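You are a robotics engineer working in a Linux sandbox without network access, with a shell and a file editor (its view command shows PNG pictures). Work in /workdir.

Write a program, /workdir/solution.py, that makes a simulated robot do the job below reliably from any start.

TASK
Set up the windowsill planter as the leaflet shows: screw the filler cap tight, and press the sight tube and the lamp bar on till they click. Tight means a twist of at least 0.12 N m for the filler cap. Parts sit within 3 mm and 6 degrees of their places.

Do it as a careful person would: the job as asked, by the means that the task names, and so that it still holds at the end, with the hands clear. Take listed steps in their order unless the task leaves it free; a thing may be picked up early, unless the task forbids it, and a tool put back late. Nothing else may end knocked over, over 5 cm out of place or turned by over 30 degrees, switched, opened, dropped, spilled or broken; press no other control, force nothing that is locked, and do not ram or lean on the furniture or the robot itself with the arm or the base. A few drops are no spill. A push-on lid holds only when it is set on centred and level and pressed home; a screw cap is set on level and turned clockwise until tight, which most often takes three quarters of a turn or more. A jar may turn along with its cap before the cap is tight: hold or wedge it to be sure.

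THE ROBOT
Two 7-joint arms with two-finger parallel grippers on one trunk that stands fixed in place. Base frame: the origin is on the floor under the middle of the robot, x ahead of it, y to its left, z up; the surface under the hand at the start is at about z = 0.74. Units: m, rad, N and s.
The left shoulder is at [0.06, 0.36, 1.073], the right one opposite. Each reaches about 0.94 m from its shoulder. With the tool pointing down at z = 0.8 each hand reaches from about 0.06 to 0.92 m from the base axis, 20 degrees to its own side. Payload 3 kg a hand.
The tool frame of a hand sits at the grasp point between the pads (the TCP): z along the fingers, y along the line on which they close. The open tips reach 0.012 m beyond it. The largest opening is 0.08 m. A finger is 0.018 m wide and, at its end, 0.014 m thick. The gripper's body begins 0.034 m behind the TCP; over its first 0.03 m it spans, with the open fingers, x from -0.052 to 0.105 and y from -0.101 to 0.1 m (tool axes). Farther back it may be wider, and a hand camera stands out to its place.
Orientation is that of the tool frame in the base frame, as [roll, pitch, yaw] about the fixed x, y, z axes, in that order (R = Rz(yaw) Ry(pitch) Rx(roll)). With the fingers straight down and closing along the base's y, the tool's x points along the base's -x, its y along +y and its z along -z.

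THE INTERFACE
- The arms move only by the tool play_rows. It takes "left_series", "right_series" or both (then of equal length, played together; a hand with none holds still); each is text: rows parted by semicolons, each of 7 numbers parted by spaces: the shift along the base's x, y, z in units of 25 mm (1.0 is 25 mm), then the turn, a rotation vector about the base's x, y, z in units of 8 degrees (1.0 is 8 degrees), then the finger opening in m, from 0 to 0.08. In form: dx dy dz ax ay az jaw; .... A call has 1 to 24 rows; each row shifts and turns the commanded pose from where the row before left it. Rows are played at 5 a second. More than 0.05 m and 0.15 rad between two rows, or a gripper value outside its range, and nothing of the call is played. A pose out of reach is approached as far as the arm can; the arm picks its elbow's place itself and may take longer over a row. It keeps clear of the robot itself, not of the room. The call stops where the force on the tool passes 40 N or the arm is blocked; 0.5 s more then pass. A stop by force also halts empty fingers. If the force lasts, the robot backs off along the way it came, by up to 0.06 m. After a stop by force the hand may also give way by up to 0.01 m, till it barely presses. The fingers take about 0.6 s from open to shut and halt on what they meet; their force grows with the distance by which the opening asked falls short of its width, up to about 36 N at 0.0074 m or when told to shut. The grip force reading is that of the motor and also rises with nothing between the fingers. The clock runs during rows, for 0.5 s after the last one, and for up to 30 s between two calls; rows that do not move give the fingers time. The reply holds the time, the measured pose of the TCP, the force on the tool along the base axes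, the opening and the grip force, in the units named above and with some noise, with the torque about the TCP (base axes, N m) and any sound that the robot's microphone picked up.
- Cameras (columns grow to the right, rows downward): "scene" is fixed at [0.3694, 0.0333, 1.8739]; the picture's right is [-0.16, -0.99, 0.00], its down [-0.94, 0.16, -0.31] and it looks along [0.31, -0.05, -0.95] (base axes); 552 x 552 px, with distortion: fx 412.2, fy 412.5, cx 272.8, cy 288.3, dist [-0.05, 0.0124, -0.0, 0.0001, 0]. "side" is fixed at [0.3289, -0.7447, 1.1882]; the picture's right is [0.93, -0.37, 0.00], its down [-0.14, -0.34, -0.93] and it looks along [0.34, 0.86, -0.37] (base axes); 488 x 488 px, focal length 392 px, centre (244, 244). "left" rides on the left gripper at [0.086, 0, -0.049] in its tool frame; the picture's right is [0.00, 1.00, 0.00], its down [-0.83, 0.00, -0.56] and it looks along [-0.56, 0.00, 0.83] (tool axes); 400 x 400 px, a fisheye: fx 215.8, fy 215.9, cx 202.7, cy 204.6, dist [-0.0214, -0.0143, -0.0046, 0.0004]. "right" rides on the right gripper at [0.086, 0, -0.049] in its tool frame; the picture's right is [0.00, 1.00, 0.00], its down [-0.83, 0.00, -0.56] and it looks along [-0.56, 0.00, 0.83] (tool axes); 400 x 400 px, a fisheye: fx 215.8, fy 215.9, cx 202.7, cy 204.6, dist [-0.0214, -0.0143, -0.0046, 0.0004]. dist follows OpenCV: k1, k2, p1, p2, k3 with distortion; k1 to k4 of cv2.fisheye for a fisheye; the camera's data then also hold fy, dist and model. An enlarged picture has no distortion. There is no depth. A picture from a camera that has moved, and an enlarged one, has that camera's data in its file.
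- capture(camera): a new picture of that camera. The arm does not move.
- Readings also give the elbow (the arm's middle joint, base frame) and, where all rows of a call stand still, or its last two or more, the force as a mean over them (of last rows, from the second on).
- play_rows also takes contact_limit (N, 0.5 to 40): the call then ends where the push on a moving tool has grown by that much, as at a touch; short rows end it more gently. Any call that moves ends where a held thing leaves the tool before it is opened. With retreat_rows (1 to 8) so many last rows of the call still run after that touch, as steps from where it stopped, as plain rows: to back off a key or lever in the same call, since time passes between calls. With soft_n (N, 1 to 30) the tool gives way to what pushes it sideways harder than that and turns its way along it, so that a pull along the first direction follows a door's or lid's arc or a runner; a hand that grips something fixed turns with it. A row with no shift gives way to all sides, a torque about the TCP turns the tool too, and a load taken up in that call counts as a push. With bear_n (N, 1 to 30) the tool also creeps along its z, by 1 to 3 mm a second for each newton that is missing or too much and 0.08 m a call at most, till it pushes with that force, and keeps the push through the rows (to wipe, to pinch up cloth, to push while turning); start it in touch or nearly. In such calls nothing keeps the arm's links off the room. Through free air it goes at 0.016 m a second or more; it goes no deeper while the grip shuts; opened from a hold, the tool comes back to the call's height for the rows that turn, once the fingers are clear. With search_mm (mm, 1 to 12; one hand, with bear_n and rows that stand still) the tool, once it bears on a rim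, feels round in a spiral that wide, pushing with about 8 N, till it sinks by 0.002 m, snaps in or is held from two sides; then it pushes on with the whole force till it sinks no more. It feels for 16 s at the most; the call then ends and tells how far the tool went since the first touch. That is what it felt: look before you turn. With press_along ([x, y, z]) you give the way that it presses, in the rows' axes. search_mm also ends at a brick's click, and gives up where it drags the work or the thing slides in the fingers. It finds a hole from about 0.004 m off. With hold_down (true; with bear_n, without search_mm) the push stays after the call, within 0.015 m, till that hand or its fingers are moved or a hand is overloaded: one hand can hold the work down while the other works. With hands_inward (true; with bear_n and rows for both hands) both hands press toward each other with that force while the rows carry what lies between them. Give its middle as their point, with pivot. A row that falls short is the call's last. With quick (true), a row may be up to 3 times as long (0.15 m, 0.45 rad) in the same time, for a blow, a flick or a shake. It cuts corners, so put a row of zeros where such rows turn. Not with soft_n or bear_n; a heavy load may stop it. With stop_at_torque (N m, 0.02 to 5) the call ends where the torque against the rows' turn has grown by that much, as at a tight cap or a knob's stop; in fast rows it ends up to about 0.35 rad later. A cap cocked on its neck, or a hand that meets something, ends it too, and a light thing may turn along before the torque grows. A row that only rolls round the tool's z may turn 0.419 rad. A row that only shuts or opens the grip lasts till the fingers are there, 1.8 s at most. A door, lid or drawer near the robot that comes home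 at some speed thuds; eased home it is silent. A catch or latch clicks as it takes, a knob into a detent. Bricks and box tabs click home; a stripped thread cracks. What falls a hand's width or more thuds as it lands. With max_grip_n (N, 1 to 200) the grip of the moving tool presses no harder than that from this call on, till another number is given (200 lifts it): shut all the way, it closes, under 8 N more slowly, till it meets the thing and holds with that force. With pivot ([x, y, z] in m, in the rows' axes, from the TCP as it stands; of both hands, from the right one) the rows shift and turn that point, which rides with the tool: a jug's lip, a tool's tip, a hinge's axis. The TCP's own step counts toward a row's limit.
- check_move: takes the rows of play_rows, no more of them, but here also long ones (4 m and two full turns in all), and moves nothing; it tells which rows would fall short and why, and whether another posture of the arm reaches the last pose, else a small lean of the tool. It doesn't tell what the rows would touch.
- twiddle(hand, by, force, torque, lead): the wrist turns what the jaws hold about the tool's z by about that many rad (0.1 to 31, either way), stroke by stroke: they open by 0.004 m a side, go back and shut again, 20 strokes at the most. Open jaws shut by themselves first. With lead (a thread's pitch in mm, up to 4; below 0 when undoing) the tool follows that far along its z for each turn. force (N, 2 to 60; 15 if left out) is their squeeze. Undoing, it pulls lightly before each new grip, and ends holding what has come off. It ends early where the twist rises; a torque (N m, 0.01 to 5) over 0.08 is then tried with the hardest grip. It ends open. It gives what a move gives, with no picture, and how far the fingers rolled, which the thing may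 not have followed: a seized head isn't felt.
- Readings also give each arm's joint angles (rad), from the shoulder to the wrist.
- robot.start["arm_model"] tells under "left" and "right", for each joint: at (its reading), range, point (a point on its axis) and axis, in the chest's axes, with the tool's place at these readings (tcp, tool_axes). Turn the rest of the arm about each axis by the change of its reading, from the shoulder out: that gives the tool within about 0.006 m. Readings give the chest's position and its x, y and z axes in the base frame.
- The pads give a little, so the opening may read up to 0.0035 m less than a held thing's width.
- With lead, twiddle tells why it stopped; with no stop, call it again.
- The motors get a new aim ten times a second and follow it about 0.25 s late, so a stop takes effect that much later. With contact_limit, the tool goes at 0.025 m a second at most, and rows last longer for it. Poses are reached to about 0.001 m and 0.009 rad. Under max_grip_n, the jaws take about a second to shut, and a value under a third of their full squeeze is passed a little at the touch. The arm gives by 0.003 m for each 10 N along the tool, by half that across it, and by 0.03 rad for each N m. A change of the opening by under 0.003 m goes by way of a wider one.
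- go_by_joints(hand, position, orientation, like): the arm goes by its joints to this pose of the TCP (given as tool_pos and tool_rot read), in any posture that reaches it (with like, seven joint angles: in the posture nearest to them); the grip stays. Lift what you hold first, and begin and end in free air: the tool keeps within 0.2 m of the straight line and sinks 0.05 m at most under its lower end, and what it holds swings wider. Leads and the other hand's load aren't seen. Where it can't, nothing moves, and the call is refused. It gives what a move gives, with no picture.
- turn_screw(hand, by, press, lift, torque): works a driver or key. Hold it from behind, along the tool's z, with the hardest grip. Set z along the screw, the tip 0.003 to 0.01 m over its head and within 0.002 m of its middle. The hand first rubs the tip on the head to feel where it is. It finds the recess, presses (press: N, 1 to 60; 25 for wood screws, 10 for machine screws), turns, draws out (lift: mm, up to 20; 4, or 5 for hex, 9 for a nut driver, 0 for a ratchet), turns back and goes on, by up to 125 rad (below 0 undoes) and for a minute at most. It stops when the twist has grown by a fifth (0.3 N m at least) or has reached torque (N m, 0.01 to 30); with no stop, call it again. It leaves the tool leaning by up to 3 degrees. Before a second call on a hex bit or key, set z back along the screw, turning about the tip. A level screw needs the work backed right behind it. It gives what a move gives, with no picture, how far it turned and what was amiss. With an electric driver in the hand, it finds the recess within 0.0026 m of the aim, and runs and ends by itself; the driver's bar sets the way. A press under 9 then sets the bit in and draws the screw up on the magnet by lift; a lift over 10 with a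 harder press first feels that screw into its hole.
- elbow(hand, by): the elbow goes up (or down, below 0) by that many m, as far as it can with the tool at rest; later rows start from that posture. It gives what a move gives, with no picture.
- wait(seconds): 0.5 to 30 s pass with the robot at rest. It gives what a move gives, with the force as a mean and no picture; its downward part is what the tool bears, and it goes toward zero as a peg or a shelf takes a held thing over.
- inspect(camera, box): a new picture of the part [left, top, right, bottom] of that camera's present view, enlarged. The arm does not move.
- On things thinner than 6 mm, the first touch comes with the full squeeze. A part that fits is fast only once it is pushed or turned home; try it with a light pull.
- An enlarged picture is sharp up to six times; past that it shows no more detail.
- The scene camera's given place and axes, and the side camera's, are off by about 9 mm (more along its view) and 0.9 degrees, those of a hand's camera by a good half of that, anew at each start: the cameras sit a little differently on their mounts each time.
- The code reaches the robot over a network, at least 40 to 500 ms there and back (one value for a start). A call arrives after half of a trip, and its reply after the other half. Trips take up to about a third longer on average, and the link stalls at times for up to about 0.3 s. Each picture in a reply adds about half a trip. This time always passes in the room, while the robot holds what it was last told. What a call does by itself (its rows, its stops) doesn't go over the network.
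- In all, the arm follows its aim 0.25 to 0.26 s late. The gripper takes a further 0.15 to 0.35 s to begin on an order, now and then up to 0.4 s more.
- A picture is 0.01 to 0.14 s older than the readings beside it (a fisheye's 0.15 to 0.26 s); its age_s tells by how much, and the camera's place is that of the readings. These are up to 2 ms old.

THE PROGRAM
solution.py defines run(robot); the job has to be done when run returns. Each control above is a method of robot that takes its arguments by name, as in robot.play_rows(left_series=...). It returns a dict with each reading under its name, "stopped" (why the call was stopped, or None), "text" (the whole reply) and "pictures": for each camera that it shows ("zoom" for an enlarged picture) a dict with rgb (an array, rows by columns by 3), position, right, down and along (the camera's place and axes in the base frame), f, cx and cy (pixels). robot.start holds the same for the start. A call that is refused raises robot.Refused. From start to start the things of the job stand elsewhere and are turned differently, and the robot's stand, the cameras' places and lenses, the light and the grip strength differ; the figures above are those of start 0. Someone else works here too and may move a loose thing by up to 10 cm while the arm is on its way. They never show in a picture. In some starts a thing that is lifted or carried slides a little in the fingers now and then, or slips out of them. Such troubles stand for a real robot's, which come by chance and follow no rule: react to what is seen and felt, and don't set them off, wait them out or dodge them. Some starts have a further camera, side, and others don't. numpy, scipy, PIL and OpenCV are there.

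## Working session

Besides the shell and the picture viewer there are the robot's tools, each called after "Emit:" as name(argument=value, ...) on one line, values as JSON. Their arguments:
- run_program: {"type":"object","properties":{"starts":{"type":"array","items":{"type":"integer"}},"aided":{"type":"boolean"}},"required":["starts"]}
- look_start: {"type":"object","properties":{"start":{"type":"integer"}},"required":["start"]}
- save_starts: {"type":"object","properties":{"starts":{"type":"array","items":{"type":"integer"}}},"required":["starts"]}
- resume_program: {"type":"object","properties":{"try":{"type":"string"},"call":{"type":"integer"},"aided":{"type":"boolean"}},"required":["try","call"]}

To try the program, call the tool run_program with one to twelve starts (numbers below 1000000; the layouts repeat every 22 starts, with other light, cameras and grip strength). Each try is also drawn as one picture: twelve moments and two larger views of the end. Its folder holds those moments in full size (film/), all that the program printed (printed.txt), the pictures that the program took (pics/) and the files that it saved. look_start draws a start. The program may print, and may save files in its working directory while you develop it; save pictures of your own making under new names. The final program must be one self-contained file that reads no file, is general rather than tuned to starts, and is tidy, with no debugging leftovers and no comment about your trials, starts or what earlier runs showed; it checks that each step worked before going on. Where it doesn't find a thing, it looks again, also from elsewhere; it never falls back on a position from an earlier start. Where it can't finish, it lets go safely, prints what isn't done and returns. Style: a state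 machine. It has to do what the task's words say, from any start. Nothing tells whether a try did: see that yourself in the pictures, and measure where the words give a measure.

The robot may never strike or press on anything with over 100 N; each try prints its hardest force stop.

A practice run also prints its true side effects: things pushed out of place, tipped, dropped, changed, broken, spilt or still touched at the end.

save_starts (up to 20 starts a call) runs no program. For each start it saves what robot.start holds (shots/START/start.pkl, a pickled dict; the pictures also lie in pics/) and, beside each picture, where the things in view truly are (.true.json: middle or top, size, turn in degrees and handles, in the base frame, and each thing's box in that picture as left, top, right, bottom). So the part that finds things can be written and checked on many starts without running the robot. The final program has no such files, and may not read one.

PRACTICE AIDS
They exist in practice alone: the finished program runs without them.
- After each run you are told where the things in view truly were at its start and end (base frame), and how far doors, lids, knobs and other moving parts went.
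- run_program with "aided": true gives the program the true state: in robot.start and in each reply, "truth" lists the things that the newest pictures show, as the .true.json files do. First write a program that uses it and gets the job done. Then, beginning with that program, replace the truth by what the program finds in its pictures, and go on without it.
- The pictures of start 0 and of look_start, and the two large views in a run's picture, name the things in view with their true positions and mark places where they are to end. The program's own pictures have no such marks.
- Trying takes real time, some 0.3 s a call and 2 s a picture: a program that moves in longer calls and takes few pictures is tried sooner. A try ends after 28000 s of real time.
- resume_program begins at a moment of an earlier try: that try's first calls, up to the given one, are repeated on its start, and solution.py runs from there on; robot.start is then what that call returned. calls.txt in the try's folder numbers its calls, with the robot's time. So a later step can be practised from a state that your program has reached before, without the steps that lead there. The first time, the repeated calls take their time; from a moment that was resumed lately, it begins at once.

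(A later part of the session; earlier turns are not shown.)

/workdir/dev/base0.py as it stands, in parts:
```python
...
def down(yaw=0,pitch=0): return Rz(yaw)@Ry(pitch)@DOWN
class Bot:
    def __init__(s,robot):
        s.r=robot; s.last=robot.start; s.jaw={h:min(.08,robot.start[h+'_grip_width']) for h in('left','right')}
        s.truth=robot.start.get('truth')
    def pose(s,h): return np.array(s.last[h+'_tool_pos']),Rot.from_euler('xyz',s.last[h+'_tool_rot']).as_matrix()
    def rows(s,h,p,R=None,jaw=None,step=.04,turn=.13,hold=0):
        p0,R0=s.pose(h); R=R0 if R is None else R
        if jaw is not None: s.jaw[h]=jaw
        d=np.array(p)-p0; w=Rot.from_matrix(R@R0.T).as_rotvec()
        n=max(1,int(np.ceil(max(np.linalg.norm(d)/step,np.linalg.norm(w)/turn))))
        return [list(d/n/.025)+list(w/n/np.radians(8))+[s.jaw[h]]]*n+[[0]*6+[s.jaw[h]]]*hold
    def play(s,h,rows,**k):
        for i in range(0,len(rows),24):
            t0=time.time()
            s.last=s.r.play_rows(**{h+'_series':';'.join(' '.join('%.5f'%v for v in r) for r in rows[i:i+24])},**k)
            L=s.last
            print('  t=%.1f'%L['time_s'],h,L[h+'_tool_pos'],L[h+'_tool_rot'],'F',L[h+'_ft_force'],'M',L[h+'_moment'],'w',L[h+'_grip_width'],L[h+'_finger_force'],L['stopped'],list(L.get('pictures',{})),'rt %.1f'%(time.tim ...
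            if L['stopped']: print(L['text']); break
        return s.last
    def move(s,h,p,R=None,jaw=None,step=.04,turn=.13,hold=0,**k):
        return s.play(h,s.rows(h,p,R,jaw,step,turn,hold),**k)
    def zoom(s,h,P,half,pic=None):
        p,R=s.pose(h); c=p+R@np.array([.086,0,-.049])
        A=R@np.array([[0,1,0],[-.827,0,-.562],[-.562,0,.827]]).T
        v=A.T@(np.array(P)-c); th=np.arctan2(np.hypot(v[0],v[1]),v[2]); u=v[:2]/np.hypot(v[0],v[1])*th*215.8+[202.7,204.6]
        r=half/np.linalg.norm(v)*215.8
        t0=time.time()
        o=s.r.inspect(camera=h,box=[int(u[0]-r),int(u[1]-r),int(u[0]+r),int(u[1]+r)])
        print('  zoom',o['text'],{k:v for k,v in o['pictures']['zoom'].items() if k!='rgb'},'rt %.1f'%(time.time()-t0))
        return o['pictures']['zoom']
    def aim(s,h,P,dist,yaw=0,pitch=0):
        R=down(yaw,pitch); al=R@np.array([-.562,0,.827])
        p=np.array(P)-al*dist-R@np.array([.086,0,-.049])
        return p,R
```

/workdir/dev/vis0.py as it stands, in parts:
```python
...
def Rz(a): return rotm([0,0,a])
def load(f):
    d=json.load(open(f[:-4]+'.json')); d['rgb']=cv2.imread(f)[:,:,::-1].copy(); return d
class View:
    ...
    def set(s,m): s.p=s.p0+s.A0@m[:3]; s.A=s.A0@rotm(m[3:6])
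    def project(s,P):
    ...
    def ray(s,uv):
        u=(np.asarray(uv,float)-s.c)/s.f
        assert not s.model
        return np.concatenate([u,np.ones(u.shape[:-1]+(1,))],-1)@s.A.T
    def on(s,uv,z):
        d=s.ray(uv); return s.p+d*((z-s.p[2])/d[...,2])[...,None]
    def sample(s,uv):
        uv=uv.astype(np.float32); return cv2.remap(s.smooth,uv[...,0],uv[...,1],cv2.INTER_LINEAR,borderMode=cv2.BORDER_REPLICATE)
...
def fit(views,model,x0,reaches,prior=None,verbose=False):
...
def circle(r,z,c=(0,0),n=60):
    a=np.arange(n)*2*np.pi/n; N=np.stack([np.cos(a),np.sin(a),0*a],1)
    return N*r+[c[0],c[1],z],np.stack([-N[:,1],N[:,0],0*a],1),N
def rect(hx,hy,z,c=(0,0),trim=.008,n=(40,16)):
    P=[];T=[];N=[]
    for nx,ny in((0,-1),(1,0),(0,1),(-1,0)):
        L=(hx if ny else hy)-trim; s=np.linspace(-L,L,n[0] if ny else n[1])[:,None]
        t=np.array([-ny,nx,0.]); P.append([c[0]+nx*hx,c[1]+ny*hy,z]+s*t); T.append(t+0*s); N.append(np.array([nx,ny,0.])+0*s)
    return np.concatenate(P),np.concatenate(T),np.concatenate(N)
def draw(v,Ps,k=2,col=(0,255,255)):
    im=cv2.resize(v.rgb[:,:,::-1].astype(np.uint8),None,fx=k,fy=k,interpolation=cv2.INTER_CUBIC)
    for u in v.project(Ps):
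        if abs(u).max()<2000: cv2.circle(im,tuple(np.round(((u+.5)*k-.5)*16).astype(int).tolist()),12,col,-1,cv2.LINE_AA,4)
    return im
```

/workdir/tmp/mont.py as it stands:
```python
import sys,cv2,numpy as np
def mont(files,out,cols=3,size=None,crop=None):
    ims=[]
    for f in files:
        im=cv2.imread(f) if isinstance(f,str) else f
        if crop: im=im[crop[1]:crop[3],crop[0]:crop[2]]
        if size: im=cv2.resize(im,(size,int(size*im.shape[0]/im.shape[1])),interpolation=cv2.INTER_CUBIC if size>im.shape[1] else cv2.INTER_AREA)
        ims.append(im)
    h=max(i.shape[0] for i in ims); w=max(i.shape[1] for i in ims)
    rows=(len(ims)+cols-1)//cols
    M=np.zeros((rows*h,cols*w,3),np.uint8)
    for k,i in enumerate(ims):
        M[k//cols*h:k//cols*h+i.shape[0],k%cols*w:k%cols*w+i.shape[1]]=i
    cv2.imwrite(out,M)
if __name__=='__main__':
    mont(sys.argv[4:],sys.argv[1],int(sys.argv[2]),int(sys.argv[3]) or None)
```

```bash
cd /workdir; python - <<'E'
s=open('dev/base0.py').read()
s=s.replace("        s.truth=robot.start.get('truth')","        s.truth=robot.start.get('truth'); s.cmd={h:s.pose(h) for h in('left','right')}; s.quiet=False")
s=s.replace("p0,R0=s.pose(h); R=R0 if R is None else R","p0,R0=s.cmd[h]; R=R0 if R is None else R")
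s=s.replace("            L=s.last\n","""            L=s.last
            p,R=s.cmd[h]
            for r in rows[i:i+24]: p=p+np.round(r[:3],5)*.025; R=Rot.from_rotvec(np.round(r[3:6],5)*np.radians(8)).as_matrix()@R
            s.cmd[h]=(p,R); pm,Rm=s.pose(h); e=np.round((pm-p)*1000,1); er=np.round(Rot.from_matrix(Rm@R.T).as_rotvec()*1000)
            if L['stopped'] or k.get('bear_n') or k.get('soft_n'): s.cmd[h]=(pm,Rm)
            extra=[l for l in L['text'].split('\\n') if not l.startswith(('time_s','left','right','chest'))]
""")
s=s.replace("print('  t=%.1f'%L['time_s'],h,L[h+'_tool_pos'],L[h+'_tool_rot'],'F',L[h+'_ft_force'],'M',L[h+'_moment'],'w',L[h+'_grip_width'],L[h+'_finger_force'],L['stopped'],list(L.get('pictures',{})),'rt %.1f'%(time.time()-t0))",
"if not s.quiet or L['stopped']: print('  t=%.1f'%L['time_s'],h[0],L[h+'_tool_pos'],'e',e,er,'F',L[h+'_ft_force'],'M',L[h+'_moment'],'w',L[h+'_grip_width'],L[h+'_finger_force'],L['stopped'] or '',extra or '')")
s=s.replace("if L['stopped']: print(L['text']); break","if L['stopped']: break")
s=s.replace("        print('  zoom',o['text'],{k:v for k,v in o['pictures']['zoom'].items() if k!='rgb'},'rt %.1f'%(time.time()-t0))\n","")
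open('dev/base0.py','w').write(s)
E
cat dev/base0.py > solution.py; cat >> solution.py <<'E'
def run(robot):
    b=Bot(robot)
    def view(h,P,dist,half,yaw=0,pitch=0):
        p,R=b.aim(h,P,dist,yaw,pitch)
        p0,_=b.cmd[h]
        if np.linalg.norm((p-p0)[:2])>.04:
            b.move(h,[p0[0],p0[1],max(p0[2],.93)]); b.move(h,[p[0],p[1],max(p[2],.93)],R)
        b.move(h,p,R,hold=3)
        b.zoom(h,P,half)
    b.move('right',[.45,-.45,1.05])
    h='left'
    for P,half in(([.474,.295,.748],.03),([.673,.437,.784],.052),([.489,.15,.761],.04),([.534,.017,.774],.045)):
        view(h,P,.2,half,0,.3); view(h,P,.26,half,0,-.55)
    view(h,[.804,.117,.765],.22,.04,0,.3); view(h,[.804,.117,.765],.26,.04,-1.3,-.5)
    view(h,[.645,.257,.76],.25,.05,0,.5); view(h,[.645,.257,.76],.25,.05,1.2,0)
    view(h,[.715,.135,.78],.22,.04,0,.5); view(h,[.715,.135,.78],.26,.045,-1.5,-.45)
    view(h,[.656,.533,.755],.33,.17,1.57,.4)
    view(h,[.53,.533,.755],.2,.035,0,.3);view(h,[.53,.533,.755],.26,.04,0,-.6)
    view(h,[.78,.533,.755],.2,.035,0,.3);view(h,[.78,.533,.755],.26,.04,1.2,-.5)
    view(h,[.656,.56,.755],.22,.05,1.2,.3);view(h,[.656,.56,.755],.26,.05,0,-.5)
    b.move(h,[.55,.5,1.05]);b.move(h,[.45,.5,1.05],down())
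    h='right'
    P=[.66,.1,.77]
    b.move(h,[.55,-.1,1.05])
    for yaw,pitch,dist in [(0,0,.33),(1.2,0,.33),(2.4,0,.3),(-.5,-.35,.3),(.5,.4,.3)]:
        p,R=b.aim(h,P,dist,yaw,pitch)
        b.move(h,p,R,hold=3)
        o=robot.capture(camera=h)
    view(h,[.795,-.099,.776],.25,.045,0,-.5);view(h,[.392,-.152,.776],.22,.045,0,.3)
    view(h,[.662,-.246,.753],.3,.13,0,.45); view(h,[.662,-.21,.753],.26,.05,0,-.55); view(h,[.662,-.26,.753],.26,.05,0,-.55)
    b.move(h,[.6,-.22,1.05],down())
    view(h,[.787,-.22,.93],.2,.035,0,.3); view(h,[.787,-.22,.93],.2,.035,0,-.8); view(h,[.787,-.22,.77],.28,.045,0,-.5)
E
```

```text
(no output)
```

Emit:
run_program(starts=[8])

```text
start 8: the program ran to its end; ended at 177 s after 130 calls; force stops 0; side effects: none; picture: runs/007_start8/film.png
truly, at the start (base frame, m): planter tank middle [0.657, 0.135, 0.77], turned -90.0 degrees; level float middle [0.673, 0.437, 0.784], turned 13.0 degrees; planter deck middle [0.656, 0.533, 0.756], turned 1.0 degrees; net pot middle [0.787, 0.271, 0.761], turned -172.0 degrees; seedling middle [0.419, -0.01, 0.774], turned -33.0 degrees; seedling dome middle [0.796, 0.047, 0.772], turned 87.0 degrees; net pot middle [0.489, 0.15, 0.761], turned 116.0 degrees; seedling middle [0.534, 0.017, 0.774], turned -164.0 degrees; seedling dome middle [0.392, -0.152, 0.772], turned -157.0 degrees; net pot middle [0.59, 0.384, 0.765], turned 13.0 degrees; seedling middle [0.849, -0.196, 0.774], turned 48.0 degrees; seedling dome middle [0.795, -0.099, 0.776], turned 167.0 degrees; lamp post middle [0.787, -0.22, 0.845], turned -90.0 degrees; sight tube middle [0.804, 0.117, 0.765], turned -67.0 degrees; filler cap middle [0.474, 0.295, 0.748], turned -15.0 degrees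; lamp bar middle [0.662, -0.246, 0.753], turned 0.0 degrees
truly, at the end (base frame, m): planter tank middle [0.657, 0.135, 0.77], turned -90.0 degrees; level float middle [0.673, 0.437, 0.784], turned 13.0 degrees; planter deck middle [0.656, 0.533, 0.756], turned 1.0 degrees; net pot middle [0.787, 0.271, 0.761], turned -172.0 degrees; seedling middle [0.419, -0.01, 0.774], turned -33.0 degrees; seedling dome middle [0.796, 0.047, 0.772], turned 87.0 degrees; net pot middle [0.489, 0.15, 0.761], turned 116.0 degrees; seedling middle [0.534, 0.017, 0.774], turned -164.0 degrees; seedling dome middle [0.392, -0.152, 0.772], turned -157.0 degrees; net pot middle [0.59, 0.384, 0.765], turned 13.0 degrees; seedling middle [0.849, -0.196, 0.774], turned 48.0 degrees; seedling dome middle [0.795, -0.099, 0.776], turned 167.0 degrees; lamp post middle [0.787, -0.22, 0.845], turned -90.0 degrees; sight tube middle [0.804, 0.117, 0.765], turned -67.0 degrees; filler cap middle [0.474, 0.295, 0.748], turned -15.0 degrees; lamp bar middle [0.662, -0.246, 0.753], turned 0.0 degrees
1. -157. -219.] F [0.9, 0.3, -1.1] M [0.02, 0.01, 0.0] w 0.0801 0.0  
  t=151.0 r [0.6454, -0.2306, 0.9555] e [-28.8  15.4 -12.7] [ -95. -157. -206.] F [-0.4, 0.6, 1.4] M [-0.07, -0.03, 0.01] w 0.0801 0.1  
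  t=152.4 r [0.6455, -0.2307, 0.9552] e [-28.7  15.3 -13. ] [ -95. -157. -208.] F [-0.3, 0.3, 0.1] M [0.03, 0.0, 0.0] w 0.0801 0.1  
  t=153.3 r [0.6455, -0.2307, 0.9552] e [-28.7  15.3 -13. ] [ -95. -157. -208.] F [0.2, 0.4, 0.5] M [0.0, 0.0, 0.01] w 0.0801 0.0  
  t=157.1 r [0.4944, -0.1941, 0.917] e [-29.6  15.9 -13. ] [ 125. -156. -193.] F [0.8, 0.9, -0.5] M [0.02, 0.0, 0.0] w 0.0801 0.0  
  t=158.7 r [0.4948, -0.1946, 0.8501] e [-29.2  15.4 -13. ] [ 124. -154. -193.] F [0.9, -0.6, 0.7] M [0.0, 0.01, 0.0] w 0.0801 0.0  
  t=159.8 r [0.4945, -0.1955, 0.9165] e [-29.5  14.5 -13.5] [ 125. -151. -190.] F [-0.3, 0.2, -0.8] M [0.0, 0.0, -0.03] w 0.0801 0.0  
  t=160.8 r [0.4949, -0.2445, 0.9176] e [-29.1  15.5 -12.4] [ 125. -154. -192.] F [-0.5, -0.1, 0.2] M [-0.02, 0.02, -0.05] w 0.0801 0.0  
  t=162.4 r [0.4944, -0.2455, 0.8504] e [-29.6  14.5 -12.7] [ 124. -154. -193.] F [1.2, -0.1, 0.2] M [0.03, 0.02, -0.02] w 0.0801 0.1  
  t=164.7 r [0.5415, -0.2204, 0.9659] e [-58.5  -0.4 -84.1] [  27. -365. -227.] F [0.2, 0.3, -0.9] M [-0.06, 0.04, -0.03] w 0.0801 0.0  
  t=165.5 r [0.5414, -0.2204, 0.966] e [-58.6  -0.4 -84. ] [  29. -365. -227.] F [-0.4, -0.2, -0.1] M [-0.02, 0.01, 0.0] w 0.0801 0.0  
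  t=167.1 r [0.7378, -0.2191, 0.9649] e [-58.4   0.9 -84.1] [ -44. -361. -221.] F [0.2, -0.6, 0.8] M [0.01, 0.04, -0.06] w 0.0801 0.1  
  t=168.5 r [0.7379, -0.2195, 0.9651] e [-58.3   0.5 -83.9] [ -41. -367. -221.] F [0.1, -0.6, -0.2] M [-0.02, 0.01, 0.01] w 0.0801 0.0  
  t=169.5 r [0.7379, -0.2195, 0.9651] e [-58.3   0.5 -83.9] [ -41. -367. -221.] F [0.5, 0.3, 0.2] M [-0.02, -0.03, -0.02] w 0.0801 0.1  
  t=171.9 r [0.6271, -0.2201, 0.9077] e [-58.   -0.1 -84.5] [ 184. -367. -137.] F [0.8, -0.5, 0.0] M [-0.02, 0.0, 0.0] w 0.0801 0.0  
  t=173.3 r [0.6273, -0.2197, 0.9078] e [-57.8   0.3 -84.4] [ 184. -364. -137.] F [0.3, 0.6, 0.8] M [0.0, 0.0, 0.02] w 0.0801 0.0  
  t=174.2 r [0.6273, -0.2197, 0.9078] e [-57.8   0.3 -84.4] [ 184. -364. -137.] F [-0.6, 0.1, 0.2] M [-0.01, 0.02, 0.0] w 0.0801 0.1  
  t=175.6 r [0.5789, -0.2197, 0.8455] e [-58.    0.3 -84.5] [ 133. -367. -182.] F [0.6, 0.2, -0.1] M [-0.02, 0.03, 0.02] w 0.0801 0.0  
  t=177.0 r [0.579, -0.2205, 0.8106] e [-57.9  -0.5 -85.4] [ 133. -367. -182.] F [0.9, 0.1, 0.8] M [0.01, -0.01, 0.01] w 0.0801 0.1
```

```bash
cd /workdir; ls runs/007_start8/pics | grep png | tr '\n' ' '; Z=(runs/007_start8/pics/*zoom.png); python tmp/mont.py tmp/m1.png 4 0 ${Z[@]:0:16};  python tmp/mont.py tmp/m2.png 4 0 ${Z[@]:16}
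```

```text
000_left.png 000_right.png 000_scene.png 000_side.png 003_zoom.png 008_zoom.png 014_zoom.png 018_zoom.png 023_zoom.png 028_zoom.png 033_zoom.png 037_zoom.png 042_zoom.png 047_zoom.png 052_zoom.png 057_zoom.png 062_zoom.png 067_zoom.png 072_zoom.png 077_zoom.png 082_zoom.png 087_zoom.png 092_zoom.png 097_zoom.png 101_zoom.png 108_right.png 110_right.png 113_right.png 116_right.png 119_right.png 123_zoom.png 128_zoom.png 132_zoom.png 137_zoom.png 141_zoom.png 147_zoom.png 151_zoom.png 156_zoom.png 
```

View /workdir/tmp/m1.png

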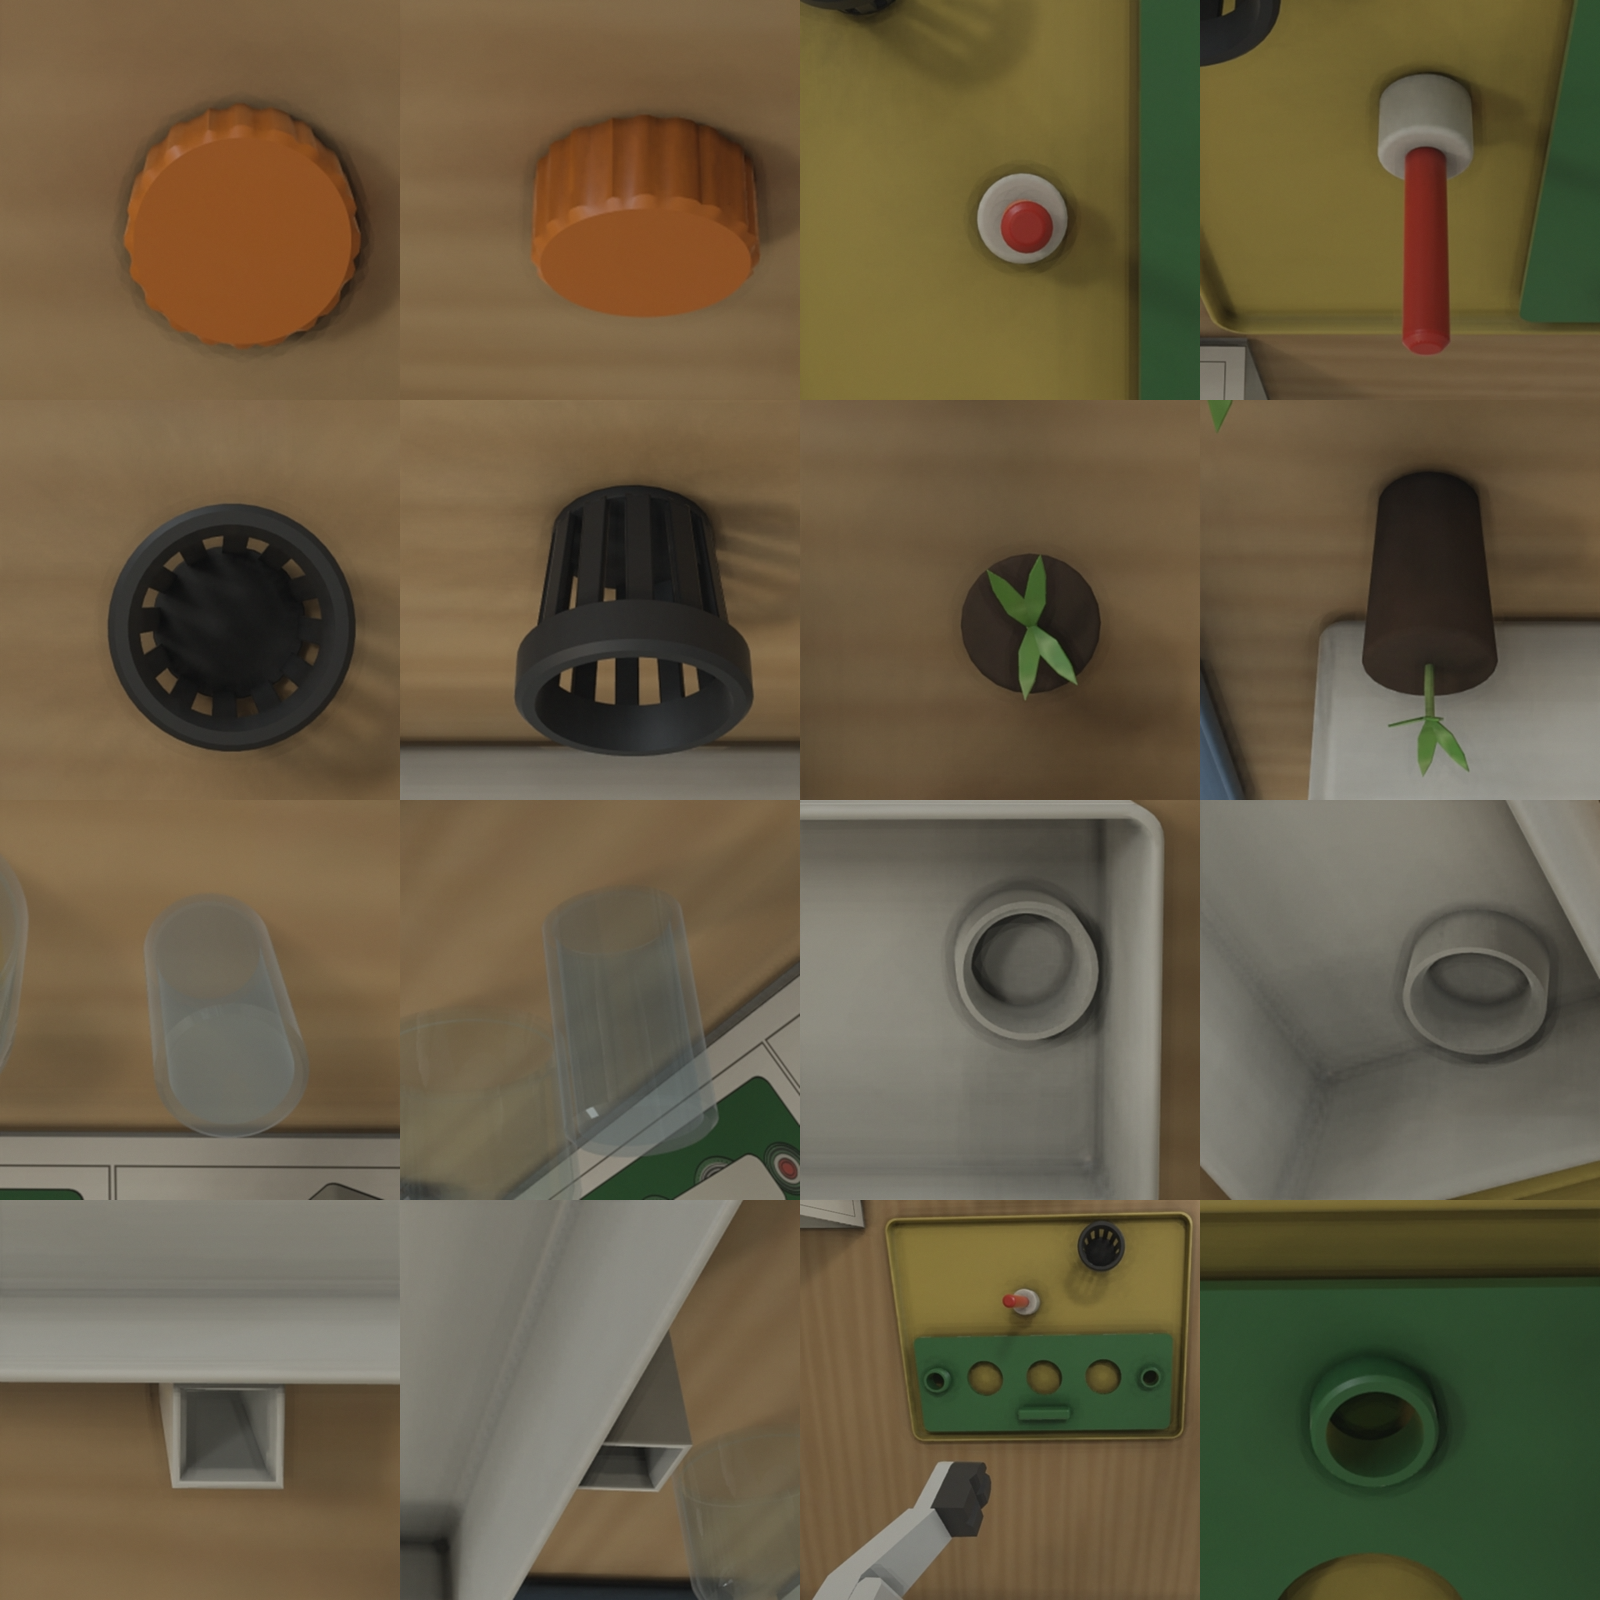

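View /workdir/tmp/m2.png

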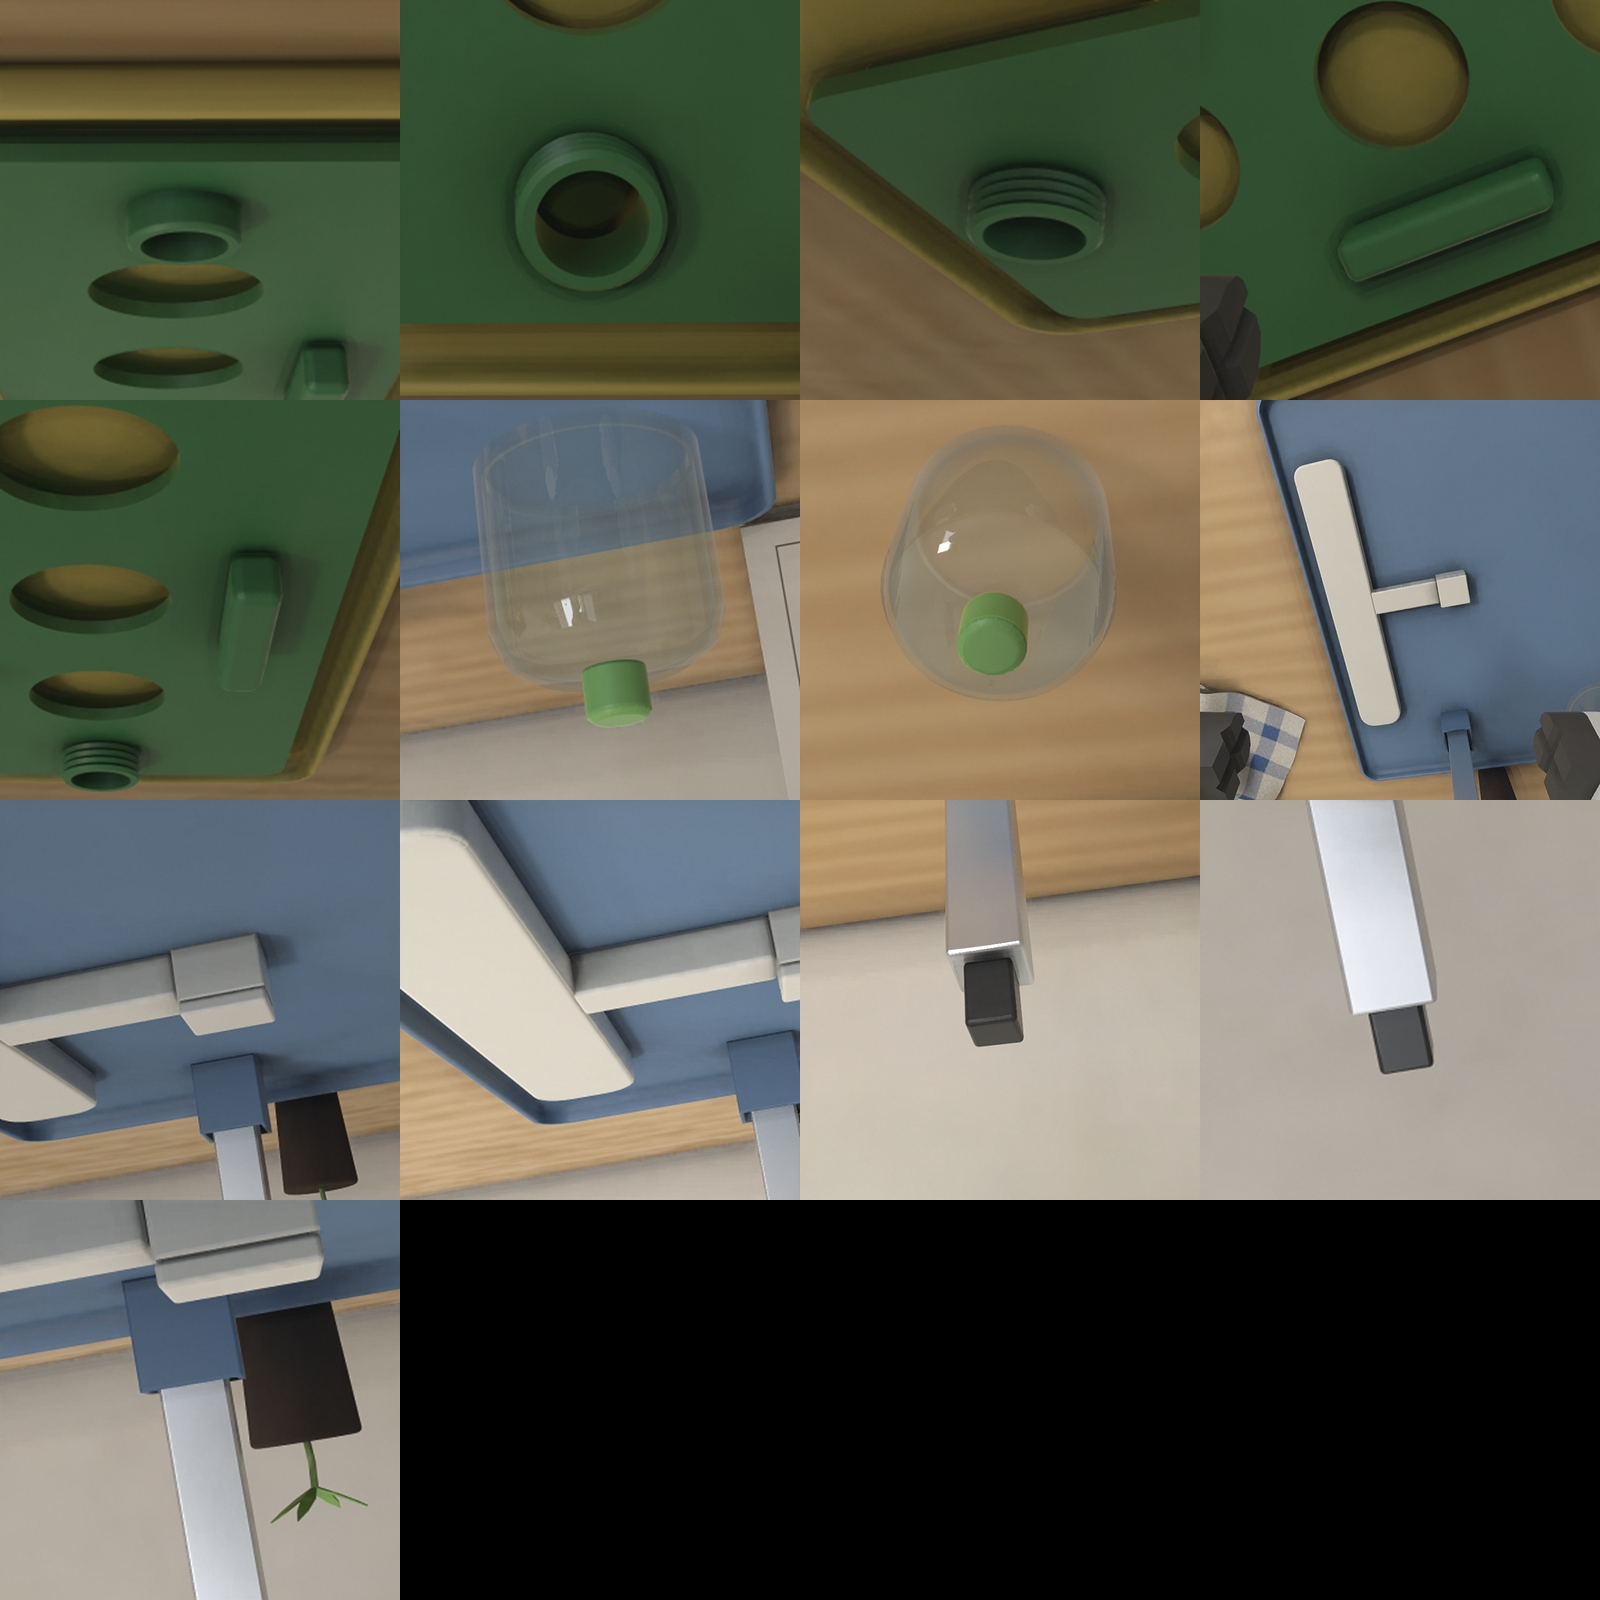

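```bash
cd /workdir; cat > tmp/geo.py <<'E'
import sys; sys.path[:0]=['dev','tmp']
from vis0 import *
from mont import mont
np.set_printoptions(suppress=True,linewidth=200,precision=2)
run='runs/007_start8/pics'
ML=np.array([-2.4,-3.3,-2.9,-1.3,-13.6,-5.7])*1e-3
V=[View(load(f)) for f in sorted(glob.glob(f'{run}/*_right.png'))[1:]]
def model(x,k):
    v=V[k]; v.set(x[:6]); R=Rz(x[8]); o=np.array([x[6],x[7],.74]); cam=(v.p-o)@R
    P1,T1,N1=rect(x[9],x[10],x[11],trim=.012); P2,T2,N2=rect(x[12],x[13],0.,trim=.012)
    f1=((cam-P1)*N1).sum(1)<0; f2=((cam-P2)*N2).sum(1)>0.02
    vis=np.r_[f1,f2]; P=np.r_[P1,P2]; vis&=~((abs(P[:,0])<.04)&(P[:,1]>0))
    return P@R.T+o,np.r_[T1,T2]@R.T,vis
x,m,sd=fit(V,model,[0]*6+[.6446,.135,-1.5655,.15,.058,.0613,.1497,.0557],[10,8,6,4,3,2,2,2],[.01]*3+[.02]*3+[.02,.02,.1,1e-5,.002,.002,.002,.002])
print(x*1000,m); MR=x[:6]
Z=[View(load(f),ML if i<21 else MR) for i,f in enumerate(sorted(glob.glob(f'{run}/*zoom.png')))]
def tri(*a):
    H=np.zeros((3,3));g=np.zeros(3)
    for k,u in a:
        d=Z[k].ray(np.array(u,float)); d/=np.linalg.norm(d); M=np.eye(3)-np.outer(d,d); H+=M; g+=M@Z[k].p
    return np.linalg.solve(H,g)
out=[]
def circ(name,ks,px,r,part=None,z=None):
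    c=tri(*zip(ks,px)) if z is None else Z[ks[0]].on(np.array(px[0],float),z)
    def model(x,k):
        P,T,N=circle(x[3],x[2],x[:2],90); f=((Z[ks[k]].p-P)*N).sum(1)
        return P,T,np.ones(len(P),bool) if part is None else (f*part>0)
    x,m,sd=fit([Z[k] for k in ks],model,[*c,r],[5,4,3,2,2],[.01,.01,.01 if z is None else 1e-5,.01])
    print(name,x*1000,'res %.2f'%m)
    for i,k in enumerate(ks): out.append(draw(Z[k],model(x,i)[0][model(x,i)[2]],1))
    return x
if __name__=='__main__':
    circ('cap top',[0,1],[(242,242),(245,262)],.017)
    circ('float top',[2,3],[(227,228),(226,345)],.004)
    circ('pot top out',[4,5],[(231,228),(234,300)],.0235,-1)
    circ('pot top in',[4,5],[(231,228),(234,303)],.019)
    circ('seed top',[6,7],[(230,223),(230,262)],.0155,-1)
    circ('tube top',[8,9],[(230,265),(242,325)],.015,-1)
    circ('well in',[10,11],[(226,170),(277,200)],.0155)
    circ('well out',[10,11],[(226,170),(277,200)],.0175,-1)
    circ('collar in',[15,16],[(175,233),(184,246)],.009)
    circ('neck in',[17,18],[(192,223),(234,238)],.009)
    circ('mid hole',[19,20],[(191,74),(90,199)],.02)
    circ('knob',[21,22][:1],[(217,314)],.007,None,.808)
    mont(out,'tmp/m1.png',6,280)
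E
python tmp/geo.py
```

```text
[    2.46     3.75    -3.25     0.16    -2.89    10.26   646.35   133.97 -1583.05   150.      58.11    60.84   148.42    56.02] 0.21916888423466782
cap top [474.09 295.97 756.72  16.29] res 0.19
float top [673.73 437.34 824.41   3.85] res 0.59
pot top out [489.79 150.4  781.72  23.37] res 0.08
pot top in [489.82 150.42 782.26  19.5 ] res 0.16
seed top [535.1   17.95 787.55  15.46] res 0.18
tube top [804.59 117.66 789.99  15.1 ] res 0.21
well in [637.54 260.43 758.13  14.59] res 0.45
well out [637.65 261.44 759.25  18.3 ] res 0.52
collar in [532.22 523.96 762.87   9.17] res 0.15
neck in [779.98 527.59 764.95   9.88] res 0.74
mid hole [655.24 525.85 755.24  21.36] res 0.15
knob [794.1  -99.07 808.     7.22] res 0.59
```

View /workdir/tmp/m1.png

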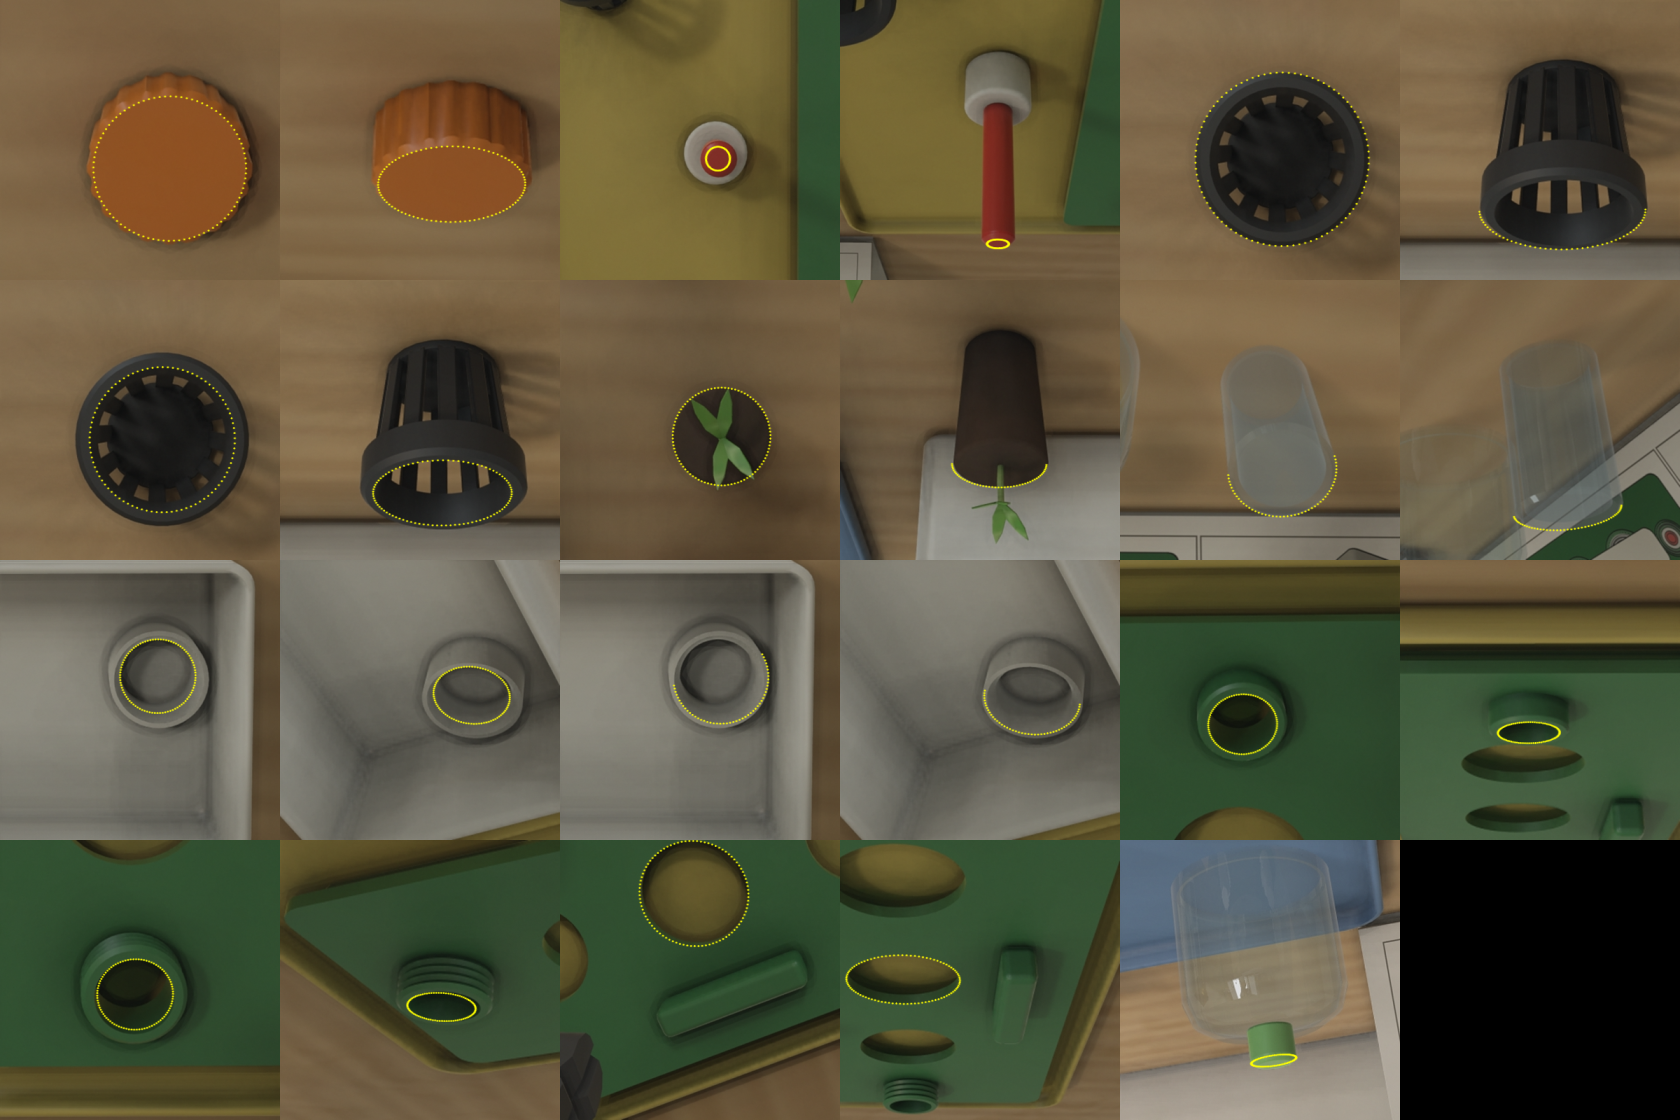

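```bash
cd /workdir; cat > tmp/geo2.py <<'E'
from geo import *
def rectify(v,o,ex,ey,hx,hy,s=6,g=10):
    xs=np.arange(hx[0],hx[1],1/s); ys=np.arange(hy[1],hy[0],-1/s)
    P=np.array(o)+xs[None,:,None]*np.array(ex)*1e-3+ys[:,None,None]*np.array(ey)*1e-3
    im=np.clip(v.sample(v.project(P))[:,:,::-1]*1.4,0,255).astype(np.uint8).copy(); ov=im.copy()
    for x in range(-(-hx[0]//g)*g,hx[1],g):
        c=int((x-hx[0])*s); cv2.line(ov,(c,0),(c,9999),(255,255,0),1); cv2.putText(im,str(x),(c+1,10),0,.35,(255,255,255));cv2.putText(ov,str(x),(c+1,10),0,.35,(255,255,255))
    for y in range(-(-hy[0]//g)*g,hy[1],g):
        c=int((hy[1]-y)*s); cv2.line(ov,(0,c),(9999,c),(255,255,0),1); cv2.putText(im,str(y),(1,c-2),0,.35,(255,255,255));cv2.putText(ov,str(y),(1,c-2),0,.35,(255,255,255))
    return cv2.addWeighted(im,.7,ov,.3,0)
def prof(k,c,z,H=70):
    v=Z[k]; d=np.array([*c,z])-v.p; e=np.array([d[1],-d[0],0]); e/=np.linalg.norm(e)
    return rectify(v,[*c,z],e,[0,0,1],(-33,33),(-12,88),5)
if __name__=='__main__':
    print('socket',[tri((12,a),(13,b))*1000 for a,b in[((283,287),(291,245)),((173,287),(257,290))]], [tri((12,a),(13,b))*1000 for a,b in[((173,287),(291,245)),((283,287),(257,290))]])
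    ims=[prof(3,(.6737,.4373),.744),prof(5,(.4898,.1504),.74),prof(7,(.5351,.018),.74),prof(21,(.794,-.099),.744),prof(16,(.5322,.524),.744)]
    mont(ims,'tmp/m1.png',5)
    Rd=Rz(np.radians(.85)); Rt=Rz(-1.5655)
    ims=[rectify(Z[14],[.6555,.533,.755],Rd[:,0],Rd[:,1],(-160,160),(-70,70),3,20),
      rectify(Z[19],[.6555,.533,.768],Rd[:,0],Rd[:,1],(-50,50),(0,60),7),
      rectify(Z[12],[.6446,.135,.801],Rt[:,0],Rt[:,1],(-30,30),(45,100),7),
      rectify(Z[23],[.662,-.246,.758],[1,0,0],[0,1,0],(-130,130),(-70,70),3,20)]
    mont(ims,'tmp/m2.png',2)
E
python tmp/geo2.py
```

```text
[    2.46     3.75    -3.25     0.16    -2.89    10.26   646.35   133.97 -1583.05   150.      58.11    60.84   148.42    56.02] 0.21916888423466782
socket [array([728.07, 147.96, 794.01]), array([728.34, 125.31, 793.63])] [array([736.59, 126.73, 780.58]), array([721.03, 145.5 , 805.14])]
```

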